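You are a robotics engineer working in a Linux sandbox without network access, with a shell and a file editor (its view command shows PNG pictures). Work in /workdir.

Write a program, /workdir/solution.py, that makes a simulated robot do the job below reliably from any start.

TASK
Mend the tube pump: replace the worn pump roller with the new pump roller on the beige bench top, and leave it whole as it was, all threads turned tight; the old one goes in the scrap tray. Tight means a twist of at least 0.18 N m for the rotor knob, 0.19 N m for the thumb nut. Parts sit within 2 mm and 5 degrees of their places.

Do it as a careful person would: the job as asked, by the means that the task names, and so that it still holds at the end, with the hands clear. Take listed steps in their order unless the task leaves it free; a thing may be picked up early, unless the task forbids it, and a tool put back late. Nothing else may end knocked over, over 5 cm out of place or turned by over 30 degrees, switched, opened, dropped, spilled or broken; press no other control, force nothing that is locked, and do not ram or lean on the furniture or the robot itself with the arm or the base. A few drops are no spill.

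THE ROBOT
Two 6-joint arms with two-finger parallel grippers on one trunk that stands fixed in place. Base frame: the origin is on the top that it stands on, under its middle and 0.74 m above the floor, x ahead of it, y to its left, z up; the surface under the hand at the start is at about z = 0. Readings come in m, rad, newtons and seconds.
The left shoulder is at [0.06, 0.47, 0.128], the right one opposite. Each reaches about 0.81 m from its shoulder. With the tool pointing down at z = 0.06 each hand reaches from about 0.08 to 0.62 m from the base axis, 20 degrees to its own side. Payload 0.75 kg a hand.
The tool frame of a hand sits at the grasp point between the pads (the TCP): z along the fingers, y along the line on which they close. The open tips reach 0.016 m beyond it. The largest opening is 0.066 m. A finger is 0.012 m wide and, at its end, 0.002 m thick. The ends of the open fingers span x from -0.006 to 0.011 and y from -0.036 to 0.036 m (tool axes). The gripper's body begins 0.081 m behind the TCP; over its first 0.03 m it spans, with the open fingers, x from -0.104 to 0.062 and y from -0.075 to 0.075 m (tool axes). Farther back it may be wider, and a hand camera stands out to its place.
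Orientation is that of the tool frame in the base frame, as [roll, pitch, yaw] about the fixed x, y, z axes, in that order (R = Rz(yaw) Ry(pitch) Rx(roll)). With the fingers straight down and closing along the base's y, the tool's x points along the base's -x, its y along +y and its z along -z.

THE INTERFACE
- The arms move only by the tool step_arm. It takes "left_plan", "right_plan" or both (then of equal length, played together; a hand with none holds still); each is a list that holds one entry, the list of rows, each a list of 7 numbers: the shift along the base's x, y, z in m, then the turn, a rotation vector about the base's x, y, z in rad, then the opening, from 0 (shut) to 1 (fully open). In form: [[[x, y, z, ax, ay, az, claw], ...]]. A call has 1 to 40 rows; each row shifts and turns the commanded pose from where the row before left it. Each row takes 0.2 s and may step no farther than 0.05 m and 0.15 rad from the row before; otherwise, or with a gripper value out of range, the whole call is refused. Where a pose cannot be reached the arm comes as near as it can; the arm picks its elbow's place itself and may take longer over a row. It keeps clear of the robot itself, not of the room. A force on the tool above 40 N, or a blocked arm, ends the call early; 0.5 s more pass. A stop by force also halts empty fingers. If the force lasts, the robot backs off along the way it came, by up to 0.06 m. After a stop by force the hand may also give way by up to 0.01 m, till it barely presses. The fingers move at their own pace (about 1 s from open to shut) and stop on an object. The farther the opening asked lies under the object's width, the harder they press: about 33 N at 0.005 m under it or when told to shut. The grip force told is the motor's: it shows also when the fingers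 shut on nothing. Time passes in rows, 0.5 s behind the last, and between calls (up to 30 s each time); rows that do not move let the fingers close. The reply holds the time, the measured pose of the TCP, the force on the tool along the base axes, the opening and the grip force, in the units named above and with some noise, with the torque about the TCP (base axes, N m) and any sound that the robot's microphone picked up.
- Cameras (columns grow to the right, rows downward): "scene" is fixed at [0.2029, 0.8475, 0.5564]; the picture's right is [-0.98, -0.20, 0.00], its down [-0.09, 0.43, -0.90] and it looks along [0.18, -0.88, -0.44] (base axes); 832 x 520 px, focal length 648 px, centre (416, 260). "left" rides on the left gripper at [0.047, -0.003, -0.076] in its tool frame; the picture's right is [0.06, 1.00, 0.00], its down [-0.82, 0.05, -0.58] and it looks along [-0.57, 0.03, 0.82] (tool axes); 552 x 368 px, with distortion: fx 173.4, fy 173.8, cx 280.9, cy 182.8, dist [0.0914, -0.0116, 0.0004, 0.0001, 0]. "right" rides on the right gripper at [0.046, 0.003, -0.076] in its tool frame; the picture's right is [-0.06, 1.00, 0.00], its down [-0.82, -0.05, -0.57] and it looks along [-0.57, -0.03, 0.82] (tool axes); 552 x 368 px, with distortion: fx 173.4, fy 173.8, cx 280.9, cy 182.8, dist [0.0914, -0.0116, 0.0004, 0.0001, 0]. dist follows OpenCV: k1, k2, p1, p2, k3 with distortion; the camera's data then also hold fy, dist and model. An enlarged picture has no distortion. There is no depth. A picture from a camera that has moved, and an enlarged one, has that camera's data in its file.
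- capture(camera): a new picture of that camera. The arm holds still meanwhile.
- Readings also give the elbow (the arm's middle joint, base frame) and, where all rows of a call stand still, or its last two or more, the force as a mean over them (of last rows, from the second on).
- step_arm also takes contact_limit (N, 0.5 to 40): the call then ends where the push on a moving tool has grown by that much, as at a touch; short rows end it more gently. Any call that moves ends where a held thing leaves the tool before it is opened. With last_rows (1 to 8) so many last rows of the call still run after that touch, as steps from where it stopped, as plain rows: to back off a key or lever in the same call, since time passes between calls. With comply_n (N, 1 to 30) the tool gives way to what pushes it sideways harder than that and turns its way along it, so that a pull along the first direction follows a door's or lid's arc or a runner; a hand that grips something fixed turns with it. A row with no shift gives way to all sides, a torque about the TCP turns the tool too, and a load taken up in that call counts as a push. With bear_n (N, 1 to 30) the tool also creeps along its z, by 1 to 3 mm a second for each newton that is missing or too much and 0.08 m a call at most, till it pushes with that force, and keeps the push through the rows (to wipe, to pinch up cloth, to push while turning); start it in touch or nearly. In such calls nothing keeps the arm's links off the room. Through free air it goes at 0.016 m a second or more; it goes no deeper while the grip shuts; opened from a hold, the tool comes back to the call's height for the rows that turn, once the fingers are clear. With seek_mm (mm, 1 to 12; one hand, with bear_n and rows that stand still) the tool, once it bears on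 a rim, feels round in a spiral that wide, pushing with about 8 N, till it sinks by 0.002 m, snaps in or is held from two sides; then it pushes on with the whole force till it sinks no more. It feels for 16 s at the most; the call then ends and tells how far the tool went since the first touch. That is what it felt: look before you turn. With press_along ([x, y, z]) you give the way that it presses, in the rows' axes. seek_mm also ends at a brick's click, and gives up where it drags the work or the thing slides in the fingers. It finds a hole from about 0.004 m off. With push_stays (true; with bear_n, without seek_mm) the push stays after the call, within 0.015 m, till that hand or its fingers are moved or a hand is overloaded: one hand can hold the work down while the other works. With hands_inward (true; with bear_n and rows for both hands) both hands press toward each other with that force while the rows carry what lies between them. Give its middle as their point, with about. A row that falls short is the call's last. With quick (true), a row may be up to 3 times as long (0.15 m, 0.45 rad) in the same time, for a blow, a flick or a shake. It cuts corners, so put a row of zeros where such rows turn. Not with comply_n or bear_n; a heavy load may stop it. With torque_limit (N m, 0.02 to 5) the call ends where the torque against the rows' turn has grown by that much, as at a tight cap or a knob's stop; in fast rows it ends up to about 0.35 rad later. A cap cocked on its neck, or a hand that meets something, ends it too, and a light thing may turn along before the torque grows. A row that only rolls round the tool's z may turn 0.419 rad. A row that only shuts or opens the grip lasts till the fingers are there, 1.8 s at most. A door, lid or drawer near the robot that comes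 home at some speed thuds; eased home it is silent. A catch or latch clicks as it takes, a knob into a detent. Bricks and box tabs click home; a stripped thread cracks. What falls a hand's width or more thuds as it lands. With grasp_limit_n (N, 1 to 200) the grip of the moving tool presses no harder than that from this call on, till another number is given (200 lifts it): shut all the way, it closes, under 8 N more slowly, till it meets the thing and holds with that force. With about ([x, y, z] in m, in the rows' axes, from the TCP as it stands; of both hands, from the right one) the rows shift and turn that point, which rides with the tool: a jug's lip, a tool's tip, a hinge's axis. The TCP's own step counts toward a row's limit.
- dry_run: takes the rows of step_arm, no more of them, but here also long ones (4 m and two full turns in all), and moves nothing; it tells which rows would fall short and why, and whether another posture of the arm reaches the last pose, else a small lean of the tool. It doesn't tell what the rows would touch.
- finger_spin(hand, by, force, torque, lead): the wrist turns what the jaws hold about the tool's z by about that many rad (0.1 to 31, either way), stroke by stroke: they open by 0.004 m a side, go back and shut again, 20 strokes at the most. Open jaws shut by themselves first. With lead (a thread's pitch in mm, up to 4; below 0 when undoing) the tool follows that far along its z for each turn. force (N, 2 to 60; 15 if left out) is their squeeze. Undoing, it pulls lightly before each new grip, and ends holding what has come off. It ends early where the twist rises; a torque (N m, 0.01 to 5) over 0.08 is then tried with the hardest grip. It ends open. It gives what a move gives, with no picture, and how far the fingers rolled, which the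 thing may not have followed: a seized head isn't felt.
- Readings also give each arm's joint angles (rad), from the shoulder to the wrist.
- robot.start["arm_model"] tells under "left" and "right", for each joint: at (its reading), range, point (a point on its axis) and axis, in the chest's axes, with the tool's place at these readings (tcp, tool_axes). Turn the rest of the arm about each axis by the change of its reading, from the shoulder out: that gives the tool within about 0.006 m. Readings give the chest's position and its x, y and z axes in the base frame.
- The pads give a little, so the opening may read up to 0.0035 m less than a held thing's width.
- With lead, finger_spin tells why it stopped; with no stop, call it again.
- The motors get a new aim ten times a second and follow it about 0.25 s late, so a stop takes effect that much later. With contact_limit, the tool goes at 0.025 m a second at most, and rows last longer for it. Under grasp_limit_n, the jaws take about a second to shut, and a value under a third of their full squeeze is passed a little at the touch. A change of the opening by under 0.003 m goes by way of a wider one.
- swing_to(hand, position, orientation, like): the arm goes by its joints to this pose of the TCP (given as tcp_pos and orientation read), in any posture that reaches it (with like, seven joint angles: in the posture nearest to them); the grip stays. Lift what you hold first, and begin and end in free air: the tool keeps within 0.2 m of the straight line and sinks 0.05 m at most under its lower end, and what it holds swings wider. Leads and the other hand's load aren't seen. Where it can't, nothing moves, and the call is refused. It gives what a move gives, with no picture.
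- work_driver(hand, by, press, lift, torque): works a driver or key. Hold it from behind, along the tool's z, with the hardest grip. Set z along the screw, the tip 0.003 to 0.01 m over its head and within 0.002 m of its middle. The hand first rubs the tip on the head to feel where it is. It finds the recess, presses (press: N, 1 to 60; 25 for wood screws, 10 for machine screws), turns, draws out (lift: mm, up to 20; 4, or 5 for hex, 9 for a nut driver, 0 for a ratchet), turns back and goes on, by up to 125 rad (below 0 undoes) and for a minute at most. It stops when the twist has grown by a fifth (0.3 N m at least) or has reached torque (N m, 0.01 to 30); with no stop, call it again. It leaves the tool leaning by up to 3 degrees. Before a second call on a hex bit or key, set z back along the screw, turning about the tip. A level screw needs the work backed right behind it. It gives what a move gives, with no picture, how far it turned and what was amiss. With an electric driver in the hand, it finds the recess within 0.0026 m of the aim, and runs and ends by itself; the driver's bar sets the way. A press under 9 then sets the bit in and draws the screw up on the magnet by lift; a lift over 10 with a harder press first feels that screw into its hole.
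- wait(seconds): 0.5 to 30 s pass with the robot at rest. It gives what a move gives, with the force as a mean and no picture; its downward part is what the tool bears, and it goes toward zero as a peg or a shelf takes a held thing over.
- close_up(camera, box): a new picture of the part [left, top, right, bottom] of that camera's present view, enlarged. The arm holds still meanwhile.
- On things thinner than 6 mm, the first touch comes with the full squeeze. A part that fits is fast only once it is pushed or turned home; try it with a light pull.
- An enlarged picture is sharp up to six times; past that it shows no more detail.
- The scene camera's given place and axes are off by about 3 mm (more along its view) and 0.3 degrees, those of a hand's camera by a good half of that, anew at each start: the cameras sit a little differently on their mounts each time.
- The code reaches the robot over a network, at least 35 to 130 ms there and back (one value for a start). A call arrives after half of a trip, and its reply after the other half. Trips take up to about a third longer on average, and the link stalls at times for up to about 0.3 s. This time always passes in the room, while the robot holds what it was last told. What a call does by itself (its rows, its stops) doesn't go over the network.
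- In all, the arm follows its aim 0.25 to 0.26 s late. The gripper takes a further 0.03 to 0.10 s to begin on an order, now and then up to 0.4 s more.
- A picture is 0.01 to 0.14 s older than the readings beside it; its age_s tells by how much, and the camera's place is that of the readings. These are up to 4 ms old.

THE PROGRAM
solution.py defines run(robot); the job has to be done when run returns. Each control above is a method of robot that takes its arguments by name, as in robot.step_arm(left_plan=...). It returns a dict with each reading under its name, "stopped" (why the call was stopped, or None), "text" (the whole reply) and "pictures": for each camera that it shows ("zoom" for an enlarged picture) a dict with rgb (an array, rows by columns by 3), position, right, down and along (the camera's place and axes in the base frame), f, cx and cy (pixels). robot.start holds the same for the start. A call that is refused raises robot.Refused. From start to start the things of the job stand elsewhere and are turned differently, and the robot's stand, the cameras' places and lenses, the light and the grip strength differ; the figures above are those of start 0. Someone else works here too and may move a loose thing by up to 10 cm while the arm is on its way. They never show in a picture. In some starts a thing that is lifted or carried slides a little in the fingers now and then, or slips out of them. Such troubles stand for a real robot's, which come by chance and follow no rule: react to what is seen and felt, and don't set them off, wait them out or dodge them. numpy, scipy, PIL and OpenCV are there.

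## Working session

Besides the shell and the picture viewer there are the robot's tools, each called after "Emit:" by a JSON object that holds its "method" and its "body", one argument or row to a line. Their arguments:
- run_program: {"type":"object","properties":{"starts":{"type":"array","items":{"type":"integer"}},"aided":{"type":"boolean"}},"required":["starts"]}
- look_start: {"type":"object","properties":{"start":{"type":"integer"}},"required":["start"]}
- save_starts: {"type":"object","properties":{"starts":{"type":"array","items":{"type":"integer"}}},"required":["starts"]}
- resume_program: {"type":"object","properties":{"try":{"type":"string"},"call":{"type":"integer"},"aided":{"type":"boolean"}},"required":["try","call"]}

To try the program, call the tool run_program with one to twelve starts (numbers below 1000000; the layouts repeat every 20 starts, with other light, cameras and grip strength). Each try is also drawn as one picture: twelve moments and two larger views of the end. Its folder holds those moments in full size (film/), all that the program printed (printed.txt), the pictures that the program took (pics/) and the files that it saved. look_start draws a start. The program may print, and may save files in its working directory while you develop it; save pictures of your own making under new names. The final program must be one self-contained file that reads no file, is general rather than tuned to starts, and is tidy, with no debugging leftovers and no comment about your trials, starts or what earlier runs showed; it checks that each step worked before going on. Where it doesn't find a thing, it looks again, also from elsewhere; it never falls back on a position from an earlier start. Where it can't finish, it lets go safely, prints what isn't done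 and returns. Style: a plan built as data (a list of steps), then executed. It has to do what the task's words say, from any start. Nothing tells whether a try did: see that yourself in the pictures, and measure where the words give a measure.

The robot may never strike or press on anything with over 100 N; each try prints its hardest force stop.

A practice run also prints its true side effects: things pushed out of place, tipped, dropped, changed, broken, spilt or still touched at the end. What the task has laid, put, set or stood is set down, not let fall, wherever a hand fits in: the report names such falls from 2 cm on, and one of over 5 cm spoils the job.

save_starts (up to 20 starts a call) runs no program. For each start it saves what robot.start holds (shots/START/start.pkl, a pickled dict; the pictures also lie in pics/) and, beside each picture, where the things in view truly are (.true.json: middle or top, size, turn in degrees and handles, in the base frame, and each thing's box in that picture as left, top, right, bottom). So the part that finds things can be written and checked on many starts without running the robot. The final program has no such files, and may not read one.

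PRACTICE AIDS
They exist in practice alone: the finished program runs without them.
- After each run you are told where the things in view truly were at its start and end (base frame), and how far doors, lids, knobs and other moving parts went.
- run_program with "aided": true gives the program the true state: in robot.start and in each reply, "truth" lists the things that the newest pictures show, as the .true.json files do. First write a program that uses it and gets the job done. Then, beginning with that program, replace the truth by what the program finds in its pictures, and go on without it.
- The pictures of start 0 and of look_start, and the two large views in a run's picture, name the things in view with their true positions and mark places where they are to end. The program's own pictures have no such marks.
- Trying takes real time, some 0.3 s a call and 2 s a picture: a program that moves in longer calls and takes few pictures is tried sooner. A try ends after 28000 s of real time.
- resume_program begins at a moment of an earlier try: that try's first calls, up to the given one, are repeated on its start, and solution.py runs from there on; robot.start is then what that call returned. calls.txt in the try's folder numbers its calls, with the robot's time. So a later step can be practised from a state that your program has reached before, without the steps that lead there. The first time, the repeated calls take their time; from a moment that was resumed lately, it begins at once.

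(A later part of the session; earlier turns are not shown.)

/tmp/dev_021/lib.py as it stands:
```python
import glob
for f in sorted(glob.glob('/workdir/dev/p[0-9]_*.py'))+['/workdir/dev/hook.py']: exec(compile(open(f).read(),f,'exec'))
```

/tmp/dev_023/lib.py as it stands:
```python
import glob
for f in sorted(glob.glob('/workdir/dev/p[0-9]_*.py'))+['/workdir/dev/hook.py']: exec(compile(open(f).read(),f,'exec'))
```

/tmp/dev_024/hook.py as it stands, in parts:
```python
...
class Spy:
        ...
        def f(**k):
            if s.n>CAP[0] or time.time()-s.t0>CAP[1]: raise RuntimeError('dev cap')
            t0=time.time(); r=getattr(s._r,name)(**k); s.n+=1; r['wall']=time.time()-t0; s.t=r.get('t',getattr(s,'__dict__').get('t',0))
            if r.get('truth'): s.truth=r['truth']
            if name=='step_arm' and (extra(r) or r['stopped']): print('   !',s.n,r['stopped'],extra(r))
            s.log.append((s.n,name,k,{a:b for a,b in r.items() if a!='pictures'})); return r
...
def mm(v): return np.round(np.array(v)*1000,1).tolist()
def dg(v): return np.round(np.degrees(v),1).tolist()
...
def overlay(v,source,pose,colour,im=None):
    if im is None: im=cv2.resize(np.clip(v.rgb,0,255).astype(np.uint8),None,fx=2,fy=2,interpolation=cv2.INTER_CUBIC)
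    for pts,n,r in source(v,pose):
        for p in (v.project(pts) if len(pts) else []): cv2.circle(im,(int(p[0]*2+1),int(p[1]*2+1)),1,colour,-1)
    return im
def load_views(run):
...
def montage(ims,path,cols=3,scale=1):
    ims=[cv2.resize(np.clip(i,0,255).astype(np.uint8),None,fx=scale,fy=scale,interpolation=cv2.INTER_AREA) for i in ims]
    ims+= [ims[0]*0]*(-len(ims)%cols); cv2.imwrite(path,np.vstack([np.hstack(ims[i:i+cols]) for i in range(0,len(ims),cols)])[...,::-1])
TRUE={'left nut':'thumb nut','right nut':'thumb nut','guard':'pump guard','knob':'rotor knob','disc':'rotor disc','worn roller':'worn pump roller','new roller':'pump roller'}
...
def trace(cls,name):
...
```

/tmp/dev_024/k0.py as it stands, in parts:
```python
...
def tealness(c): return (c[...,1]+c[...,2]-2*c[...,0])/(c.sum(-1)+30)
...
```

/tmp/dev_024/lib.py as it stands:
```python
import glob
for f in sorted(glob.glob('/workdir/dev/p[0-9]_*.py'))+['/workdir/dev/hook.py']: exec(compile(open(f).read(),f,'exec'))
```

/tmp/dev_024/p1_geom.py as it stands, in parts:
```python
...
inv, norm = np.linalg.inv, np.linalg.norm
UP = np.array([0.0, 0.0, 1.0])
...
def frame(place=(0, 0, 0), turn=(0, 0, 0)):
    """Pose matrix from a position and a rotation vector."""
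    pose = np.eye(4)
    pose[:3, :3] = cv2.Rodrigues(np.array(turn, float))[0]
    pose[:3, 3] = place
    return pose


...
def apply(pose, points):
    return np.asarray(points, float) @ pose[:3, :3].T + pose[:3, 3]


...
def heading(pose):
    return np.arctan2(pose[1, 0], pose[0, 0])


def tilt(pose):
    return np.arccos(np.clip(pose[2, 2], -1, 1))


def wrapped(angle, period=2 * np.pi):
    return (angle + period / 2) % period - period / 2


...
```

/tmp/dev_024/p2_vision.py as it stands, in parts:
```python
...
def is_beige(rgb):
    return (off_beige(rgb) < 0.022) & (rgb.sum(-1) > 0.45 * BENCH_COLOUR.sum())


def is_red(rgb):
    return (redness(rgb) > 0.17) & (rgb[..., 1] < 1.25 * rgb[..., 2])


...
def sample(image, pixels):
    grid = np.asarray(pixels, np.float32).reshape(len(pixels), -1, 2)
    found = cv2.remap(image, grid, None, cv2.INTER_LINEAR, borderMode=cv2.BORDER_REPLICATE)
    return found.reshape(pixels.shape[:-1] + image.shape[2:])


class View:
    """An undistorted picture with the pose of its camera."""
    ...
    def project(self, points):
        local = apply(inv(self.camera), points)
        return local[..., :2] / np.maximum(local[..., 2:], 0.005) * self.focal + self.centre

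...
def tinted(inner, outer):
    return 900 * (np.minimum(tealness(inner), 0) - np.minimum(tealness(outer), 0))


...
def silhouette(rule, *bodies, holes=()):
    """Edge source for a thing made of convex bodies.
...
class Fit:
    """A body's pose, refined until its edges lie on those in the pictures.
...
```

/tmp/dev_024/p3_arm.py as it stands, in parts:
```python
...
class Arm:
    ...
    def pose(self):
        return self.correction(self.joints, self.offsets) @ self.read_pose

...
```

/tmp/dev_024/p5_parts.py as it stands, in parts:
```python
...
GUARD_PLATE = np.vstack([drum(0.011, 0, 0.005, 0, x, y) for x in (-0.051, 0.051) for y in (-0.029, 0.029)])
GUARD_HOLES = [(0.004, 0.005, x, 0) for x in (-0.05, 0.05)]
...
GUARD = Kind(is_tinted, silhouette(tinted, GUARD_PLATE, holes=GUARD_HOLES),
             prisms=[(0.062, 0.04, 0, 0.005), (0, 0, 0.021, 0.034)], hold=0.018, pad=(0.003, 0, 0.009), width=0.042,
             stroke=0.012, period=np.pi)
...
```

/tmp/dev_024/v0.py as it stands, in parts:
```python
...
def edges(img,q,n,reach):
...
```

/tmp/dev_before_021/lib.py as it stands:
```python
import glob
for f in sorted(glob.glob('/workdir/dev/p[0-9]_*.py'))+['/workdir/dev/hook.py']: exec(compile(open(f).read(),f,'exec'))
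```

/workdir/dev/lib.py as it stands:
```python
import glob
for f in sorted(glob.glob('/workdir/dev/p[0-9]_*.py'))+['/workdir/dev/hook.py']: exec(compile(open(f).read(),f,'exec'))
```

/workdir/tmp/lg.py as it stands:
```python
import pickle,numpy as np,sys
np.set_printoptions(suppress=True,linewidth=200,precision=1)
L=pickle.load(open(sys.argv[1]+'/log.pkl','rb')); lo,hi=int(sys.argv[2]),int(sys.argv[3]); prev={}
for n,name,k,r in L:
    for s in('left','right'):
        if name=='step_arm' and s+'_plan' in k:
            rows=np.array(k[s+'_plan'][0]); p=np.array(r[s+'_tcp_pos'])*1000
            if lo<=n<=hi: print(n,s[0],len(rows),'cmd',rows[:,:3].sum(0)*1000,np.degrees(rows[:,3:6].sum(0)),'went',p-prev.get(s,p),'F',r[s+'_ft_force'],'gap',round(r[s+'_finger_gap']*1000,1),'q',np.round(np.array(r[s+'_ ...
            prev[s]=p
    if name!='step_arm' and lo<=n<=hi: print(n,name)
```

```bash
cd /workdir; for s in 40 56; do echo "### $s"; awk '/===== put_on guard/{f=1} f&&/does not go on/{print;exit} f' runs/024_start$s/trace.txt | cut -c1-140 | awk '/refit_held/{ if(!(($1) in n)) print; n[$1]++; next} {print}' | grep -v "fit_resting\|sight" | head -42; done
```

```text
### 40
===== put_on guard
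[761-761 t1091] best_grip(guard) 0.1930 left [0.0, 3.0, 27.0] tilt [0.0, 0.0] yaw -90.0
[761-761 t1091] best_grip(guard) 0.1930 left [0.0, 3.0, 27.0] tilt [0.0, 0.0] yaw -90.0
      v166 refit_held 0.85/147 moved [-0.4, -1.4, 0.2] [0.8, -0.7, 0.0]
[761-776 t1109] pick(guard) left
      v167 fit_pump 0.71/263 moved [-1.7, 0.0, 0.1] [-0.1, -0.1, -0.0]
      v168 refit_held 0.38/65 moved [0.4, -2.3, -2.1] [4.6, 2.4, -0.2]
      v169 fit_pump 0.56/206 moved [-0.1, -0.0, -0.4] [-0.0, -0.1, 0.0]
      v170 refit_held 0.30/51 moved [0.4, -2.4, -2.0] [2.5, 2.5, -0.1]
[789-795 t1127] lower(left guard) 0.0150 F[2.0, -4.0, 7.0] gap 41.3
[783-795 t1127] touch_down(left guard) 0.0150 F[2.0, -4.0, 7.0] gap 41.3
      v171 fit_pump 0.65/235 moved [0.1, -0.2, 0.1] [0.1, 0.0, 0.0]
      v172 refit_held 0.32/55 moved [-0.6, -2.5, -1.2] [4.8, 1.6, -0.0]
      v173 fit_pump 0.62/225 moved [-0.1, 0.2, -0.1] [-0.0, 0.0, 0.0]
      v174 refit_held 0.32/55 moved [-0.5, -2.5, -1.2] [4.6, 1.9, 0.0]
[809-813 t1140] lower(left guard) 0.0151 F[2.0, -3.0, 8.0] gap 41.3
[802-813 t1140] touch_down(left guard) 0.0151 F[2.0, -3.0, 8.0] gap 41.3
      v175 fit_pump 0.58/211 moved [0.2, 0.0, 0.4] [0.0, -0.0, -0.0]
      v176 refit_held 0.29/49 moved [0.3, -2.4, -1.7] [2.3, 2.2, -0.1]
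      v177 fit_pump 0.59/213 moved [-0.3, -0.2, -0.4] [0.0, 0.0, -0.0]
      v178 refit_held 0.25/43 moved [0.3, -1.8, -1.7] [3.1, 2.2, -0.1]
[823-826 t1149] lower(left guard) 0.0148 F[0.0, -1.0, 11.0] gap 41.3
[821-826 t1149] touch_down(left guard) 0.0148 F[0.0, -1.0, 11.0] gap 41.3
      v179 fit_pump 0.60/215 moved [0.3, 0.2, -0.0] [-0.1, -0.0, 0.0]
      v180 refit_held 0.29/49 moved [0.4, -2.6, -1.4] [3.2, 1.9, -0.1]
      v181 fit_pump 0.62/225 moved [-0.1, 0.0, 0.2] [0.0, 0.0, -0.0]
      v182 refit_held 0.27/46 moved [0.5, -2.6, -2.0] [1.7, 2.0, -0.0]
[841-845 t1164] lower(left guard) 0.0145 F[2.0, -3.0, 9.0] gap 41.3
[834-845 t1164] touch_down(left guard) 0.0145 F[2.0, -3.0, 9.0] gap 41.3
      v183 fit_pump 0.57/203 moved [0.2, -0.1, -0.1] [0.0, 0.0, -0.0]
      v184 refit_held 0.21/36 moved [0.2, 0.0, -1.7] [0.4, 0.9, 0.0]
      v185 fit_pump 0.59/217 moved [-0.1, 0.1, -0.0] [-0.1, -0.0, 0.0]
      v186 refit_held 0.26/45 moved [0.2, -3.0, -1.0] [4.6, 1.5, 0.0]
[860-862 t1176] lower(left guard) 0.0144 F[3.0, -4.0, 6.0] gap 41.3
[871-875 t1187] lower(left guard) 0.0139 F[3.0, -1.0, 7.0] gap 41.3
[883-886 t1196] lower(left guard) 0.0140 F[1.0, -2.0, 8.0] gap 41.3
[853-886 t1196] touch_down(left guard) 0.0140 F[1.0, -2.0, 8.0] gap 41.3
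      v187 fit_pump 0.62/227 moved [-0.2, -0.2, 0.1] [-0.0, 0.0, 0.0]
      v188 refit_held 0.25/43 moved [-1.3, -2.5, -0.5] [3.9, -0.5, -0.0]
      v189 fit_pump 0.58/212 moved [-0.1, 0.1, 0.2] [-0.0, -0.0, -0.0]
      v190 refit_held 0.28/48 moved [0.1, -2.6, -0.4] [5.2, 1.8, 0.0]
[894-898 t1204] lower(left guard) 0.0139 F[2.0, -3.0, 10.0] gap 41.3
### 56
===== put_on guard
[603-603 t826] best_grip(guard) 0.6436 right [-0.3, 0.6, 27.5] tilt [-7.1, 12.3] yaw -60.0
[603-603 t826] best_grip(guard) 0.6436 right [-0.3, 0.6, 27.5] tilt [-7.1, 12.3] yaw -60.0
      v119 refit_held 0.87/130 moved [0.9, -0.6, 0.9] [0.0, -0.2, -0.1]
[603-620 t847] pick(guard) right
      v120 fit_pump 0.76/215 moved [0.3, -0.2, -0.5] [0.1, -0.3, -0.1]
      v121 refit_held 0.18/27 moved [1.0, 2.2, -1.8] [-0.4, 2.3, 0.0]
      v122 fit_pump 0.59/186 moved [-0.3, -0.0, -0.1] [0.0, -0.0, 0.0]
      v123 refit_held 0.20/30 moved [0.7, 3.1, -0.2] [0.2, 1.6, 0.0]
[634-644 t869] lower(right guard) 0.0127 F[-0.0, 2.0, 7.0] gap 40.8
[646-654 t877] lower(right guard) 0.0128 F[3.0, 3.0, 10.0] gap 40.8
[662-666 t887] lower(right guard) 0.0125 F[2.0, 4.0, 9.0] gap 40.8
[627-666 t887] touch_down(right guard) 0.0125 F[2.0, 4.0, 9.0] gap 40.8
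      v124 fit_pump 0.58/181 moved [0.1, -0.1, 0.3] [-0.0, -0.1, 0.0]
      v125 refit_held 0.20/30 moved [-0.0, 3.2, 0.5] [1.7, 1.0, 0.0]
      v126 fit_pump 0.59/182 moved [-0.1, 0.7, -0.5] [0.1, -0.0, -0.1]
      v127 refit_held 0.19/28 moved [0.4, 3.4, 0.5] [1.5, 1.3, 0.0]
[676-681 t897] lower(right guard) 0.0126 F[2.0, 3.0, 9.0] gap 40.8
[674-681 t897] touch_down(right guard) 0.0126 F[2.0, 3.0, 9.0] gap 40.8
      v128 fit_pump 0.63/194 moved [0.2, -0.6, 0.3] [-0.0, -0.0, 0.1]
      v129 refit_held 0.17/25 moved [0.3, 3.3, 0.4] [1.9, 1.9, -0.0]
      v130 fit_pump 0.58/181 moved [-0.2, 0.1, -0.2] [-0.1, 0.0, -0.0]
      v131 refit_held 0.17/26 moved [0.0, 3.2, 0.9] [1.7, 0.9, -0.0]
[696-700 t911] lower(right guard) 0.0125 F[2.0, 5.0, 9.0] gap 40.8
[689-700 t911] touch_down(right guard) 0.0125 F[2.0, 5.0, 9.0] gap 40.8
      v132 fit_pump 0.69/213 moved [0.2, -0.1, 0.1] [0.0, -0.0, 0.0]
      v133 refit_held 0.16/23 moved [0.2, 3.1, -0.6] [-0.6, 0.2, 0.0]
      v134 fit_pump 0.68/209 moved [-0.1, 0.3, -0.2] [0.1, 0.1, -0.0]
      v135 refit_held 0.20/30 moved [-0.1, 3.3, 0.8] [1.1, 0.5, -0.0]
[709-714 t920] lower(right guard) 0.0127 F[2.0, 1.0, 8.0] gap 40.8
[723-726 t930] lower(right guard) 0.0124 F[0.0, 1.0, 7.0] gap 41.1
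[707-726 t930] touch_down(right guard) 0.0124 F[0.0, 1.0, 7.0] gap 41.1
      v136 fit_pump 0.66/206 moved [-0.2, -0.1, 0.7] [-0.1, -0.0, 0.0]
      v137 refit_held 0.17/25 moved [-0.4, 3.4, 0.8] [0.7, -0.2, -0.0]
      v138 fit_pump 0.66/203 moved [0.2, 0.0, -0.6] [0.0, -0.0, -0.0]
      v139 refit_held 0.20/30 moved [-0.1, 3.1, 0.7] [2.1, 0.6, -0.0]
[735-739 t938] lower(right guard) 0.0126 F[2.0, 5.0, 8.0] gap 41.1
[734-739 t938] touch_down(right guard) 0.0126 F[2.0, 5.0, 8.0] gap 41.1
      v140 fit_pump 0.67/207 moved [0.2, -0.3, 0.1] [0.0, 0.0, -0.0]
      v141 refit_held 0.12/18 moved [0.6, 0.8, -0.5] [1.2, 0.7, -0.0]
      v142 fit_pump 0.67/206 moved [-0.1, 0.0, -0.3] [-0.0, 0.0, -0.0]
      v143 refit_held 0.13/19 moved [0.1, 0.6, 0.5] [2.4, 0.6, 0.0]
```

```bash
cd /workdir; python3 tmp/lg.py runs/024_start50 62 100 | cut -c1-135; grep "turn left" runs/024_start50/trace.txt | head -8; python3 tmp/lg.py runs/024_start47 690 708 | cut -c1-135
```

```text
62 l 14 cmd [0.  0.  0.9] [-18.   18.  324.5] went [0.3 0.6 0.8] F [0.0, 0.6, -5.6] gap 25.0 q [0.96, 0.58, 0.94, -0.01, 1.57, 2.84] 
63 l 1 cmd [0. 0. 0.] [0. 0. 0.] went [-0.1  0.2  2.4] F [-1.1, 2.7, -1.6] gap 36.9 q [0.96, 0.58, 0.94, -0.01, 1.58, 2.85] 
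64 close_up
65 l 14 cmd [0. 0. 0.] [  18.   -18.1 -325.6] went [-0.1 -0.4  0. ] F [1.8, -1.3, -0.3] gap 36.9 q [0.96, 0.58, 0.94, -0.01, 1.58, -2.8
66 l 1 cmd [-0.2  1.  -4.1] [0.3 0.1 0. ] went [-0.2  0.2 -4.2] F [1.9, -2.6, 0.8] gap 36.9 q [0.96, 0.58, 0.95, -0.01, 1.56, -2.85] 
67 l 1 cmd [0. 0. 0.] [0. 0. 0.] went [-0.7  0.1 -0.6] F [-0.4, 0.2, 0.2] gap 25.0 q [0.96, 0.58, 0.95, -0.01, 1.56, -2.85] 
68 l 14 cmd [0.  0.  0.9] [-17.7  16.4 325.6] went [ 1.2 -0.2  1.2] F [2.1, -2.9, -0.2] gap 24.6 q [0.96, 0.58, 0.95, -0.02, 1.56, 2.84
69 l 1 cmd [0. 0. 0.] [0. 0. 0.] went [-0.1  0.1  0. ] F [1.7, -1.6, 0.9] gap 36.7 q [0.96, 0.58, 0.95, -0.02, 1.56, 2.84] 
70 close_up
71 l 14 cmd [0. 0. 0.] [  17.7  -16.4 -325.4] went [-0.1  1.1 -0.1] F [1.8, 0.0, 0.4] gap 36.7 q [0.96, 0.58, 0.95, -0.02, 1.57, -2.84]
72 l 1 cmd [-0.9  0.5 -0. ] [ 0.1  0.3 -0. ] went [-0.1  0.   0.1] F [1.1, -0.5, -0.5] gap 36.7 q [0.96, 0.58, 0.95, -0.02, 1.57, -2.84
73 l 1 cmd [-0.8  0.5 -0. ] [0.1 0.2 0.2] went [-1.4  1.4 -0.5] F [-0.9, 0.7, -0.7] gap 36.7 q [0.96, 0.58, 0.95, -0.02, 1.58, -2.84] 
74 l 1 cmd [ 0.6 -0.9  0. ] [-0.3 -0.2  0.2] went [-0.1 -0.5 -0.2] F [0.0, -1.0, -0.3] gap 36.7 q [0.96, 0.58, 0.95, -0.02, 1.57, -2.84
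75 l 1 cmd [0. 0. 0.] [0. 0. 0.] went [ 0.1 -1.   0.1] F [-0.9, 0.6, -1.3] gap 24.3 q [0.96, 0.58, 0.95, -0.01, 1.57, -2.84] 
76 l 14 cmd [0.  0.  0.9] [-16.   16.2 325.3] went [0.7 2.8 1.2] F [-0.6, 1.7, 0.5] gap 24.3 q [0.95, 0.58, 0.95, -0.01, 1.58, 2.84] 
77 l 1 cmd [0. 0. 0.] [0. 0. 0.] went [ 0.  -0.7  0.1] F [0.1, 0.7, 0.1] gap 36.5 q [0.95, 0.58, 0.95, -0.01, 1.58, 2.85] 
78 close_up
79 l 14 cmd [0. 0. 0.] [  16.   -16.2 -325.8] went [-0.4 -1.8  0.6] F [1.9, -3.1, 1.1] gap 36.5 q [0.96, 0.58, 0.95, -0.01, 1.57, -2.84
80 l 1 cmd [-0.  2. -0.] [ 0.6  0.  -0. ] went [-1.   1.7 -0.9] F [-0.6, -0.2, -0.9] gap 36.5 q [0.96, 0.58, 0.95, -0.01, 1.58, -2.85] 
81 l 1 cmd [1.  0.3 0. ] [ 0.1 -0.3  0.5] went [0.5 0.2 1.7] F [-1.7, 2.0, 0.1] gap 36.5 q [0.96, 0.58, 0.95, -0.02, 1.58, -2.84] 
82 l 1 cmd [0. 0. 0.] [0. 0. 0.] went [ 0.3 -0.5  0.2] F [-0.4, -0.4, 0.3] gap 24.5 q [0.96, 0.58, 0.95, -0.02, 1.58, -2.84] 
83 l 14 cmd [0.  0.  0.9] [-17.7  12.2 325.5] went [0.4 1.4 1. ] F [-1.5, 1.6, 2.9] gap 24.5 q [0.95, 0.58, 0.94, -0.02, 1.59, 2.85] 
84 l 1 cmd [0. 0. 2.] [0. 0. 0.] went [0.  0.1 0. ] F [-1.5, 1.7, -5.1] gap 24.5 q [0.95, 0.58, 0.94, -0.02, 1.59, 2.85] 
85 l 1 cmd [0. 0. 2.] [0. 0. 0.] went [-0.1  0.   0. ] F [-0.6, 1.6, -11.3] gap 24.5 q [0.95, 0.58, 0.94, -0.02, 1.59, 2.85] 
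86 l 1 cmd [ 0.  0. -4.] [0. 0. 0.] went [0.1 0.  0. ] F [0.6, -0.8, -3.8] gap 24.5 q [0.95, 0.58, 0.94, -0.02, 1.59, 2.85] 
87 l 1 cmd [0. 0. 0.] [0. 0. 0.] went [0.3 0.1 0.2] F [-0.3, 1.0, -1.4] gap 36.3 q [0.95, 0.58, 0.94, -0.02, 1.59, 2.85] 
88 close_up
89 l 14 cmd [0. 0. 0.] [  17.7  -12.2 -325.8] went [ 0.9 -1.2 -0.3] F [1.7, -2.7, 0.6] gap 36.3 q [0.96, 0.58, 0.94, -0.02, 1.58, -2.84
90 l 1 cmd [-1.6  1.7  0. ] [-0.7 -0.5 -0. ] went [-1.7  1.1 -5.4] F [3.1, -3.2, 0.6] gap 36.3 q [0.96, 0.57, 0.97, -0.02, 1.56, -2.84]
91 l 1 cmd [0. 0. 0.] [0. 0. 0.] went [-0.3  0.1  0.4] F [3.3, -4.4, 0.1] gap 23.2 q [0.96, 0.57, 0.98, -0.02, 1.55, -2.84] 
92 l 14 cmd [0.  0.  0.9] [-20.4  16.1 325.3] went [-0.9  1.8  1.6] F [-0.5, 0.1, 0.2] gap 23.2 q [0.96, 0.57, 0.98, -0.02, 1.57, 2.84]
93 l 1 cmd [0. 0. 2.] [0. 0. 0.] went [-0.2  0.1  0.5] F [-2.1, 2.1, -1.1] gap 23.2 q [0.96, 0.56, 0.98, -0.02, 1.57, 2.85] 
94 l 1 cmd [0. 0. 2.] [0. 0. 0.] went [ 0.7 -1.3  3.7] F [-0.4, 0.2, -1.8] gap 23.2 q [0.96, 0.56, 0.96, -0.02, 1.57, 2.85] 
95 l 1 cmd [0. 0. 0.] [0. 0. 0.] went [0.3 0.3 1.7] F [0.4, 0.1, -0.1] gap 23.1 q [0.96, 0.56, 0.96, -0.02, 1.58, 2.85] 
96 l 4 cmd [ 0.   0.3 21.3] [0.  0.  0.1] went [-0.4  0.7 26.1] F [-1.8, 1.7, -1.3] gap 23.1 q [0.96, 0.56, 0.88, -0.02, 1.65, 2.85] 
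97 close_up
98 l 40 cmd [-22.5  90.   25.2] [  13.1   -3.5 -219.2] went [-22.8  86.6  24.1] F [1.7, -2.3, 1.0] gap 23.1 q [0.9, 0.28, 1.25, -0.06, 
99 l 2 cmd [-0.6  2.3 -0. ] [ 0.4 -0.  -5.6] went [0.4 1.6 0.1] F [2.0, -3.5, 1.1] gap 23.1 q [0.9, 0.27, 1.26, -0.06, 1.63, -1.14] 
100 close_up
    turn left -5.70 True turns 0.91 twist -0.04 at [-1.0, -0.0, 6.0] F[0.0, 1.0, -2.0] gap 24.2
    turn left -5.69 True turns 1.81 twist -0.02 at [-0.5, -0.4, 5.0] F[0.0, -0.0, 0.0] gap 24.9
    turn left -5.68 True turns 2.71 twist 0.00 at [0.5, 0.4, 8.1] F[0.0, 1.0, -6.0] gap 25.0
    turn left -5.70 True turns 3.62 twist -0.02 at [0.9, 0.5, 6.9] F[2.0, -3.0, -0.0] gap 24.6
    turn left -5.69 True turns 4.52 twist -0.02 at [-2.1, 0.2, 7.7] F[-1.0, 2.0, 0.0] gap 24.3
    turn left -5.69 True turns 5.43 twist -0.02 at [-0.7, 0.3, 10.6] F[-2.0, 2.0, 3.0] gap 24.5
    turn left -5.70 True turns 6.33 twist -0.00 at [-1.4, -1.2, 7.0] F[-0.0, 0.0, 0.0] gap 23.2
    turn left -5.70 True turns 0.91 twist -0.06 at [-0.5, -0.9, 11.5] F[1.0, -2.0, -1.0] gap 25.9
690 l 1 cmd [-0.6  0.9  0. ] [0.2 0.2 0. ] went [-0.1  0.  -0.1] F [0.7, -1.7, 0.6] gap 37.0 q [0.96, 0.29, 1.42, 0.0, 1.4, 2.84] 
691 l 1 cmd [-0.5  0.9  0. ] [0.2 0.1 0. ] went [-0.7  1.5  0. ] F [0.3, 0.7, -0.1] gap 37.0 q [0.96, 0.29, 1.42, 0.0, 1.41, 2.85] 
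692 l 1 cmd [0. 0. 0.] [0. 0. 0.] went [ 0.   0.2 -0.1] F [2.6, -3.4, 2.5] gap 25.0 q [0.96, 0.29, 1.42, 0.0, 1.41, 2.85] 
693 l 14 cmd [ 0.   0.  -0.9] [   8.1  -12.6 -326.2] went [-1.2  0.9 -0.6] F [-1.9, 1.3, 3.9] gap 25.0 q [0.96, 0.29, 1.42, 0.0, 1.41, 
694 l 1 cmd [0. 0. 0.] [0. 0. 0.] went [ 0.5 -0.6 -0.2] F [1.1, -1.9, 0.8] gap 36.9 q [0.96, 0.29, 1.42, 0.0, 1.41, -2.85] 
695 close_up
696 l 14 cmd [0. 0. 0.] [ -8.1  12.5 326.1] went [-0.2  0.6 -0.2] F [1.1, 0.4, -0.7] gap 36.9 q [0.96, 0.29, 1.42, 0.0, 1.41, 2.84] 
697 l 1 cmd [ 0.7  1.  -0. ] [ 0.3 -0.2  0. ] went [0.1 0.  0. ] F [0.2, -0.5, 0.7] gap 36.9 q [0.96, 0.29, 1.42, 0.0, 1.41, 2.84] 
698 l 1 cmd [ 0.6  1.  -0. ] [ 0.3 -0.2 -0.3] went [0.7 0.4 0.2] F [-0.4, 0.8, -0.5] gap 36.9 q [0.96, 0.29, 1.42, -0.0, 1.41, 2.84] 
699 l 1 cmd [0. 0. 0.] [0. 0. 0.] went [-0.4  0.7  0.2] F [0.0, -0.2, -0.6] gap 25.1 q [0.96, 0.29, 1.42, -0.0, 1.41, 2.84] 
700 l 14 cmd [ 0.   0.  -0.9] [  10.1   -9.4 -325.9] went [-1.4  0.8 -0.9] F [-2.7, 2.7, 6.1] gap 25.1 q [0.96, 0.29, 1.42, -0.01, 1.42
701 l 1 cmd [0. 0. 0.] [0. 0. 0.] went [ 1.5 -0.8 -0.3] F [0.5, -1.5, 1.2] gap 36.9 q [0.96, 0.29, 1.42, -0.01, 1.41, -2.84] 
702 close_up
703 l 14 cmd [0. 0. 0.] [-10.1   9.4 325.9] went [ 0.5  0.5 -0.2] F [0.6, -0.4, -0.1] gap 36.9 q [0.96, 0.29, 1.42, -0.01, 1.41, 2.84] 
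704 l 1 cmd [-0.6  1.2  0. ] [-1.   1.3 -0. ] went [ 0.5  0.7 -0.2] F [1.5, -1.5, 0.7] gap 36.9 q [0.94, 0.29, 1.43, 0.02, 1.41, 2.83] 
705 l 1 cmd [-1.   0.5  0. ] [ 0.2  0.3 -0.7] went [-0.7  0.8 -1.3] F [1.9, -1.9, 0.6] gap 36.9 q [0.94, 0.29, 1.43, 0.02, 1.41, 2.82] 
706 l 1 cmd [0. 0. 0.] [0. 0. 0.] went [-0.2  0.  -0.1] F [2.4, -3.5, 0.0] gap 24.6 q [0.94, 0.28, 1.43, 0.02, 1.41, 2.82] 
707 l 29 cmd [ 0.   0.  -0.9] [   0.8  -13.9 -324.3] went [-1.3 -2.2 -0.1] F [1.1, -0.1, 0.7] gap 24.6 q [0.95, 0.29, 1.43, 0.02, 1.4, 
708 l 1 cmd [0. 0. 0.] [0. 0. 0.] went [0. 0. 0.] F [0.5, -0.7, -0.5] gap 36.5 q [0.95, 0.29, 1.43, 0.02, 1.4, -0.92] 
```

```bash
cd /workdir; cat > tmp/e3.py <<'E'
exec(open('/workdir/dev/lib.py').read())
import glob
for d in sorted(glob.glob('runs/024_start*')):
    V=pickle.load(open(d+'/views.pkl','rb')); T=open(d+'/trace.txt').read().split('\n')
    steps=[(int(l.split()[-1]),l.split()[1]) for l in T if l.startswith('STATE')]
    out=[]
    for side in('left','right'):
        groups={}
        for v in V:
            if v['side']!=side: continue
            for who,a,b in v.get('fits',[]):
                if who!='fit_pump': continue
                t=[x for x in v['truth'] if x['name']=='pump drive']
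                if not t or abs(v['tool'][2,2])<.997 or v['tool'][2,3]>.17: continue
                st=next((s for c,s in steps if c>=v['n']),'?')
                if not('nut' in st or 'knob' in st) : continue
                seat=(-.05 if 'left' in st else .05 if 'right' in st else 0,0,.15 if 'nut' in st else .126)
                groups.setdefault((st,tuple(t[0]['centre']),t[0]['yaw']),[]).append((apply(b,seat)[:2],v['tool'][:2,:2]))
        A=[];B=[]
        for g in groups.values():
            if len(g)<2: continue
            p=np.array([x[0] for x in g]); R=np.array([x[1] for x in g]); A+=list(R-R.mean(0)); B+=list(p-p.mean(0))
        if A:
            A=np.vstack(A);B=np.concatenate(B); x=np.linalg.lstsq(A,B,rcond=None)[0]; out.append(f'{side} bias {mm(x)} res {np.std(B-A@x)*1000:.2f} w {np.sum(A**2)/2:.1f}')
    print(d[5:],*out,sep=' | ')
E
python3 tmp/e3.py; for s in 40 47 49 50 54; do echo $s; grep -A1 "] unscrew" runs/024_start$s/trace.txt | grep -v "^--"| cut -c1-110; done
```

```text
024_start40 | left bias [-0.8, 0.6] res 0.13 w 8.6
024_start41 | left bias [0.3, -0.5] res 0.16 w 1.8 | right bias [-0.9, 0.1] res 0.16 w 4.4
024_start44 | left bias [-1.8, 0.7] res 0.07 w 2.3 | right bias [6.1, 10.0] res 0.08 w 0.0
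024_start45 | left bias [-13.2, -1.7] res 0.17 w 0.0
024_start46 | left bias [-5.7, -7.9] res 0.12 w 0.0 | right bias [-0.6, 0.5] res 0.13 w 7.1
024_start47 | left bias [-0.6, -0.8] res 0.11 w 7.4
024_start49 | left bias [-1.1, -0.8] res 0.09 w 2.4
024_start50 | left bias [-1.6, -0.9] res 0.59 w 4.2 | right bias [-0.2, 0.4] res 0.12 w 1.6
024_start52 | left bias [12.0, -17.8] res 0.09 w 0.0
024_start54 | left bias [-0.4, -0.8] res 0.14 w 8.9
024_start56 | left bias [-4.4, 49.5] res 0.15 w 0.0 | right bias [-1.3, -0.3] res 0.27 w 7.3
024_start58 | left bias [-1.3, -0.5] res 0.15 w 1.3
40
[39-97 t149] unscrew(left left nut) [-0.1, 1.2, 38.7] tilt [-0.5, -0.4] yaw 19.5 F[0.0, 1.0, -1.0] gap 23.1
      v22 refit_held 0.84/74 moved [0.0, 0.6, -0.4] [0.9, 0.0, 0.0]
[124-187 t272] unscrew(left right nut) [-0.0, 1.2, 40.9] tilt [0.4, 0.0] yaw 14.2 F[-2.0, 4.0, -1.0] gap 24.7
      v33 refit_held 0.85/79 moved [0.2, -0.3, 0.3] [-0.1, -1.6, 0.0]
[274-328 t484] unscrew(left knob) [-1.4, 0.3, 25.0] tilt [0.0, 0.4] yaw 16.9 F[-0.0, 0.0, -1.0] gap 26.4
      v64 refit_held 0.64/67 moved [1.3, 0.3, 2.4] [0.1, -0.5, 0.0]
47
[40-89 t139] unscrew(left left nut) [-0.4, -0.6, 41.0] tilt [-0.8, -0.4] yaw 10.5 F[-1.0, 1.0, -2.0] gap 24.5
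      v22 refit_held 0.84/78 moved [0.6, 0.8, -0.8] [1.5, -0.5, -0.0]
[111-165 t247] unscrew(left right nut) [0.7, -0.4, 41.8] tilt [-0.8, -0.4] yaw 5.8 F[-3.0, 4.0, -1.0] gap 24.4
      v33 refit_held 0.78/73 moved [1.3, 1.0, 0.4] [1.8, -2.0, -0.0]
[220-260 t378] unscrew(left knob) [-0.3, -0.3, 23.0] tilt [-0.3, 0.2] yaw 8.2 F[-2.0, 2.0, -1.0] gap 27.4
      v49 refit_held 0.64/66 moved [1.0, 0.1, -0.9] [0.2, -0.4, 0.0]
49
[39-92 t143] unscrew(left left nut) [4.4, 1.9, 43.1] tilt [-1.2, 0.3] yaw 17.0 F[-0.0, 0.0, -2.0] gap 25.2
      v22 refit_held 0.61/53 moved [-0.9, 0.8, 0.0] [1.3, 1.5, -0.0]
[115-170 t259] unscrew(left right nut) [-0.6, 0.2, 43.4] tilt [0.6, -0.5] yaw 6.9 F[-2.0, 3.0, -1.0] gap 24.5
      v33 refit_held 0.82/77 moved [2.2, 0.6, 0.7] [0.8, -3.2, -0.0]
[215-263 t394] unscrew(left knob) [-2.1, -0.1, 20.3] tilt [-0.0, 0.1] yaw 8.7 F[-1.0, 1.0, -2.0] gap 26.8
      v49 refit_held 0.32/32 moved [0.2, 0.1, -2.6] [0.2, -0.2, -0.0]
50
[40-94 t146] unscrew(left left nut) [2.3, -1.1, 38.6] tilt [-1.0, 0.4] yaw 14.1 F[-0.0, 0.0, -2.0] gap 23.2
      v22 refit_held 0.79/63 moved [-2.0, -0.8, 0.3] [-0.9, 2.6, 0.0]
[120-175 t266] unscrew(right right nut) [1.6, 0.8, 40.2] tilt [-0.8, -0.1] yaw 121.1 F[-2.0, -2.0, -3.0] gap 2
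      v33 refit_held 0.92/79 moved [0.2, -0.6, 1.6] [-0.6, 0.0, -0.0]
[225-279 t412] unscrew(left knob) [0.2, 0.0, 21.2] tilt [-1.0, -0.4] yaw 5.5 F[-1.0, 3.0, -2.0] gap 27.0
      v49 refit_held 0.66/67 moved [0.7, 0.1, 1.0] [0.6, -0.1, 0.0]
54
[40-84 t135] unscrew(left left nut) [-0.0, -1.5, 36.1] tilt [-0.8, -0.2] yaw 21.6 F[-1.0, 1.0, -2.0] gap 23.0
      v22 refit_held 0.86/75 moved [0.0, 0.5, -1.0] [1.0, -0.2, -0.0]
[107-164 t245] unscrew(left right nut) [-0.1, -1.2, 38.4] tilt [0.1, 0.3] yaw 16.1 F[-1.0, 2.0, -1.0] gap 23.4
      v33 refit_held 0.84/71 moved [1.1, -0.2, -0.8] [-0.6, -0.4, 0.0]
[217-263 t381] unscrew(left knob) [-0.5, -0.9, 24.0] tilt [0.8, 0.1] yaw 18.5 F[-0.0, 1.0, -2.0] gap 27.0
      v49 refit_held 0.64/65 moved [0.6, -0.2, -1.2] [-0.4, -1.2, 0.0]
```

```bash
cd /workdir; cat > tmp/e4.py <<'E'
exec(open('/workdir/dev/lib.py').read())
ims=[]
for s,ids in ((40,(166,168,170)),(56,(119,121,123))):
    V=load_views(f'runs/024_start{s}')
    for i in ids:
        v=V[i]; t=[x for x in v.truth if x['name']=='pump guard']; print(s,i,t and (t[0]['centre'],t[0]['yaw'],t[0]['tilt']),'|',mm(apply(v.fits[0][1],UP*.017)),dg(heading(v.fits[0][1])),dg(v.fits[0][1][:2,2]),[ (x['centre'],x['yaw']) for x in v.truth if x['name']=='pump drive'])
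        im=overlay(v,GUARD.edges,v.fits[0][1 if i!=ids[0] else 2],(255,0,255)); ims.append(im)
montage(ims,'tmp/m.png',3,.6)
E
python3 tmp/e4.py
```

```text
40 166 ([0.183, 0.228, 0.037], -172.0, 1) | [186.8, 226.8, 36.0] -171.6 [0.4, -1.2] [([0.321, 0.051, 0.06], -89.0)]
40 168 ([0.324, 0.044, 0.167], -93.0, 3) | [329.6, 46.7, 170.4] -89.0 [-1.3, -1.6] [([0.321, 0.051, 0.06], -89.0)]
40 170 ([0.322, 0.051, 0.142], -93.0, 1) | [327.6, 53.7, 144.9] -88.6 [-0.1, 0.2] [([0.321, 0.051, 0.06], -89.0)]
56 119 ([0.195, -0.235, 0.037], 27.0, 1) | [195.8, -235.5, 35.8] 28.6 [0.4, 1.1] [([0.372, -0.004, 0.06], -94.0)]
56 121 ([0.378, 0.001, 0.167], -99.0, 2) | [381.5, -3.3, 168.6] -92.7 [0.0, 2.4] [([0.372, -0.004, 0.06], -94.0)]
56 123 ([0.372, -0.003, 0.145], -99.0, 2) | [375.2, -7.2, 146.5] -92.7 [-0.3, -0.1] [([0.372, -0.004, 0.06], -94.0)]
```

View /workdir/tmp/m.png

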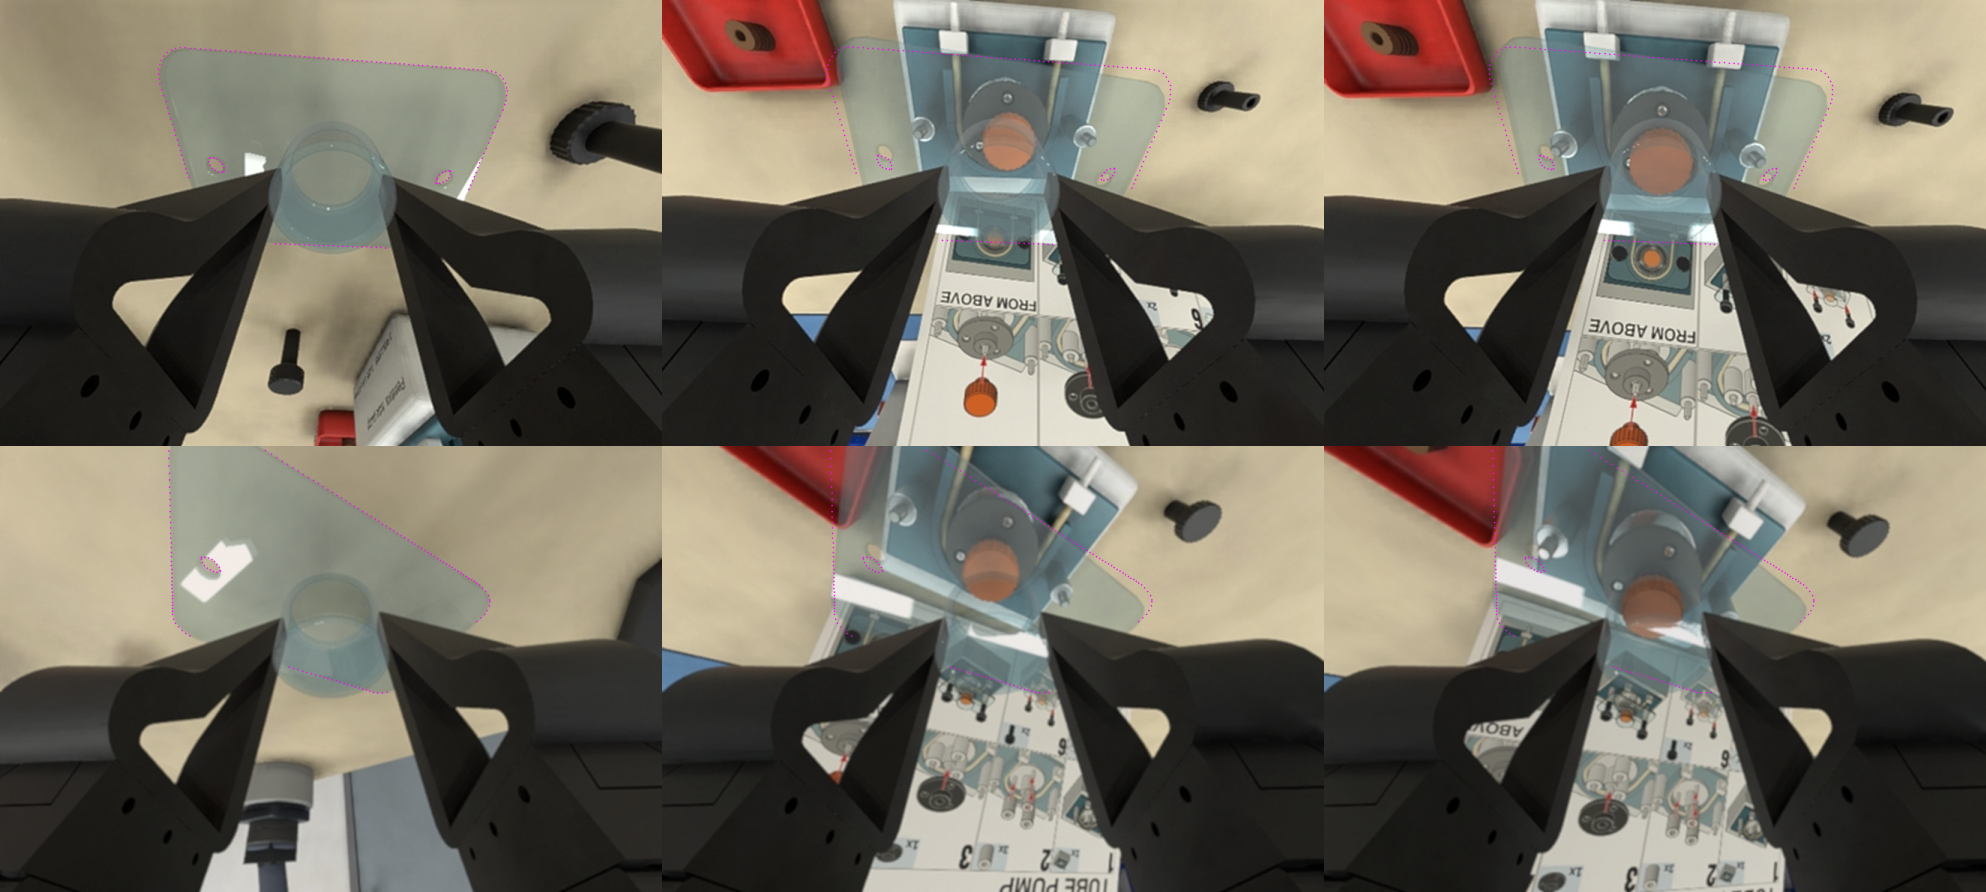

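```bash
cd /workdir; cat tmp/cases.py; cat > tmp/e5.py <<'E'
exec(open('/workdir/dev/lib.py').read())
import glob
# collect held views of guard and disc
C={'guard':[], 'disc':[]}
for d in sorted(glob.glob('runs/02[14]_start*')):
    T=open(d+'/trace.txt').read().split('\n'); step=None; idx={}
    for l in T:
        if l.startswith('====='): step=l[6:] if 'look_round' not in l else step
        if 'refit_held' in l and l.startswith('      v') and step:
            for k in C:
                if step.endswith(k): idx.setdefault(int(l.split()[0][1:]),(k,step))
    V=load_views(d)
    for i,(k,step) in idx.items():
        v=V[i]; t=[x for x in v.truth if x['name']==TRUE[k]]; p=[x for x in v.truth if x['name']=='pump drive']
        if not t: continue
        g=[f for f in v.fits if f[0]=='refit_held'][0][1]
        over=bool(p) and norm(np.array(p[0]['centre'][:2])-t[0]['centre'][:2])<.05
        del v.shot; C[k].append(dict(run=d[5:],i=i,step=step,view=v,guess=g,true=t[0],over=over,pump=p and p[0]))
class P(pickle.Pickler):
    pass
for k in C:
    for c in C[k]: c['view']=c['view'].__dict__; c['view']['rgb']=c['view']['rgb'].astype(np.float16)
pickle.dump(C,open('/tmp/held.pkl','wb')); print({k:(len(v),sum(c['over'] for c in v)) for k,v in C.items()})
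E
python3 tmp/e5.py
cat > tmp/held.py <<'E'
exec(open('/workdir/dev/lib.py').read())
C=pickle.load(open('/tmp/held.pkl','rb'))
for k in C:
    for c in C[k]:
        v=View.__new__(View); v.__dict__=c['view']; v.rgb=v.rgb.astype(np.float32); c['view']=v
E
cat > tmp/e6.py <<'E'
exec(open('/workdir/tmp/held.py').read())
I=[];O=[]
for c in C['guard']:
    v=c['view']; f=Fit([v],GUARD.edges,c['guess'],[.003,.003,.002,.03,.03,.03],(5,3,2))
    if f.share<.55: continue
    pts,n,_=next(GUARD.edges(v,f.pose)); px=v.project(pts)
    I.append(sample(v.rgb,px-2.5*n)); O.append(sample(v.rgb,px+2.5*n))
I=np.vstack(I);O=np.vstack(O); print(len(I))
for name,m in dict(beige=is_beige(O),white=O.min(1)>190,teal=tealness(O)>.25,red=is_red(O),dark=O.max(1)<90,grey=(abs(tealness(O))<.05)&(O.max(1)<170)&(O.max(1)>90)).items():
    print(name,m.sum(),np.median(O[m],0),np.median(I[m],0),np.median(abs(I[m]-O[m]-np.median(I[m]-O[m],0)),0))
E
python3 tmp/e6.py
```

```text
exec(open('/workdir/dev/lib.py').read())
import glob
KINDS={'thumb nut':NUT,'pump guard':GUARD,'rotor knob':KNOB,'rotor disc':DISC,'worn pump roller':WORN_ROLLER,'pump roller':ROLLER}
def cases(kind,who,runs=('017','020','021')):
    for run in sorted(r for n in runs for r in glob.glob(f'/workdir/runs/{n}_start*')):
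        if not os.path.exists(run+'/views.pkl'): continue
        D=pickle.load(open(run+'/views.pkl','rb')); files=sorted(glob.glob(run+'/pics/*_zoom.png'),key=lambda f:int(os.path.basename(f).split('_')[0]))
        for i,(d,f) in enumerate(zip(D,files)):
            fs=[x for x in d.get('fits',[]) if x[0]==who]
            if not fs or not d['truth']: continue
            p0=fs[0][1]; t=min((t for t in d['truth'] if t['name'] in KINDS),key=lambda t:norm(np.array(t['centre'])-apply(p0,(0,0,KINDS[t['name']].height/2))))
            if KINDS[t['name']] is not kind or norm(np.array(t['centre'][:2])-p0[:2,3])>.03: continue
            v=View(dict(rgb=cv2.imread(f)[...,::-1],f=d['f'],cx=d['centre'][0]+.5,cy=d['centre'][1]+.5),d['camera'],d['gains'])
            v.tool,v.gap=d['tool'],d['gap']
            for side in (-1,1): v.hide(apply(v.tool,(np.vstack([FINGER_TIP,FINGER_BACK])+(0,d['gap']/2,0))*(1,side,1)))
            yield f'{run[14:]} v{i}',v,p0,t
{'guard': (143, np.int64(98)), 'disc': (161, np.int64(103))}
10808
beige 7639 [176.6406 165.6406 137.4636] [148.1484 151.5391 133.417 ] [5.7476 5.2703 5.3533]
white 204 [208.5104 209.0809 201.8358] [169.4993 183.8945 181.5137] [16.6226 17.0225 15.3391]
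teal 0 [nan nan nan] [nan nan nan] [nan nan nan]
red 79 [148.4766  51.6985  46.8578] [124.0836  80.0273  77.6133] [8.9713 3.4172 3.7316]
dark 730 [56.0066 72.0623 74.5987] [82.1104 96.2272 98.2236] [6.5839 7.5676 7.6743]
grey 980 [134.1212 141.6465 129.9731] [116.0927 133.1934 128.2899] [9.9291 8.0991 7.1223]
numpy/_core/fromnumeric.py:3860: RuntimeWarning: Mean of empty slice.
  return _methods._mean(a, axis=axis, dtype=dtype,
numpy/_core/_methods.py:136: RuntimeWarning: invalid value encountered in divide
  ret = um.true_divide(
```

```bash
cd /workdir; cat > tmp/e7.py <<'E'
exec(open('/workdir/tmp/held.py').read())
def mk(k1,k2,old):
    def rule(inner,outer):
        change=inner-outer; r=k1*(norm(change,axis=-1)-k2*norm(change-.4*(np.array([105,130,128])-outer),axis=-1))
        return np.maximum(r,tinted(inner,outer)) if old else r
    return rule
rng=np.random.default_rng(0)
cs=[c for c in C['guard'] if c['over']][::2]; cb=[c for c in C['guard'] if not c['over']][::3]
for name,rule in dict(old=tinted,a=mk(2,1,1),b=mk(2,1.5,1),c=mk(2,1,0),d=mk(3,1.3,0)).items():
  src=silhouette(rule,GUARD_PLATE,holes=GUARD_HOLES)
  for lab,cc in (('over',cs),('bench',cb)):
    S=[];Y=[];D=[];TL=[]
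    for c in cc:
        v=c['view']; fr=[.003,.003,.002,.03,.03,.05]
        f0=Fit([v],src,c['guess'],fr,(25,12,6,3,2))
        g=f0.pose@frame((0,0,.018))@frame(rng.normal(0,.002,3),rng.normal(0,.05,3)*(.3,1,1.5))@frame((0,0,-.018))
        f1=Fit([v],src,g,fr,(25,12,6,3,2)); f1=Fit([v],src,f1.pose,fr,(5,3,2)); f0=Fit([v],src,f0.pose,fr,(5,3,2))
        S.append(f0.share); Y.append(np.degrees(wrapped(heading(f0.pose)-np.radians(c['true']['yaw']),np.pi))); D.append(max(norm((apply(f0.pose,(x,0,0))-apply(f1.pose,(x,0,0)))[:2]) for x in(-.05,.05))*1000); TL.append(np.degrees(tilt(f0.pose))-c['true']['tilt'])
    print(name,lab,'share',np.percentile(S,[0,10,50]).round(2),'yaw',np.percentile(Y,[0,10,50,90,100]).round(1),'tilt',np.percentile(TL,[0,50,90,100]).round(1),'agree mm',np.percentile(D,[50,80,90,100]).round(1))
E
python3 tmp/e7.py
```

```text
old over share [0.33 0.42 0.53] yaw [-3.1 -1.1  0.7  2.1  3.6] tilt [-1.7  0.2  1.9 11.6] agree mm [0.3 1.  1.6 4.2]
old bench share [0.3  0.84 0.86] yaw [0.1 0.1 0.8 1.4 1.5] tilt [-0.6  0.1  0.9  1.3] agree mm [0.1 0.4 0.9 1.4]
a over share [0.5  0.62 0.8 ] yaw [-3.1 -0.4  0.6  1.4  2.3] tilt [-1.5  0.5  3.7  9.3] agree mm [ 0.4  1.3  2.1 10.5]
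a bench share [0.31 0.66 0.91] yaw [0.  0.1 1.1 1.5 2. ] tilt [-0.5 -0.   1.2 11.7] agree mm [0.2 0.5 2.9 5.5]
b over share [0.5  0.57 0.78] yaw [-3.1 -0.4  0.7  1.4  2.2] tilt [-1.5  0.4  3.5  9. ] agree mm [0.2 1.8 2.8 6.6]
b bench share [0.37 0.67 0.89] yaw [0.  0.1 1.1 1.5 2.1] tilt [-0.5 -0.   2.6 11.7] agree mm [0.1 0.3 1.1 2.5]
c over share [0.47 0.61 0.78] yaw [-3.1 -1.3  0.6  1.5  2.2] tilt [-1.5  0.6  4.9  9.1] agree mm [0.3 1.8 2.8 9.1]
c bench share [0.3  0.56 0.86] yaw [-0.1 -0.   0.8  1.4  1.5] tilt [-0.5  0.   1.1  3.1] agree mm [0.1 0.2 0.6 6.2]
d over share [0.5  0.55 0.79] yaw [-3.1 -0.4  0.6  1.4  2.2] tilt [-1.6  0.7  2.8  9.2] agree mm [0.5 2.1 3.7 6.2]
d bench share [0.3  0.49 0.88] yaw [-0.2  0.   0.8  1.4  1.5] tilt [-0.5  0.   1.2  3.4] agree mm [0.1 0.5 2.1 6.5]
```

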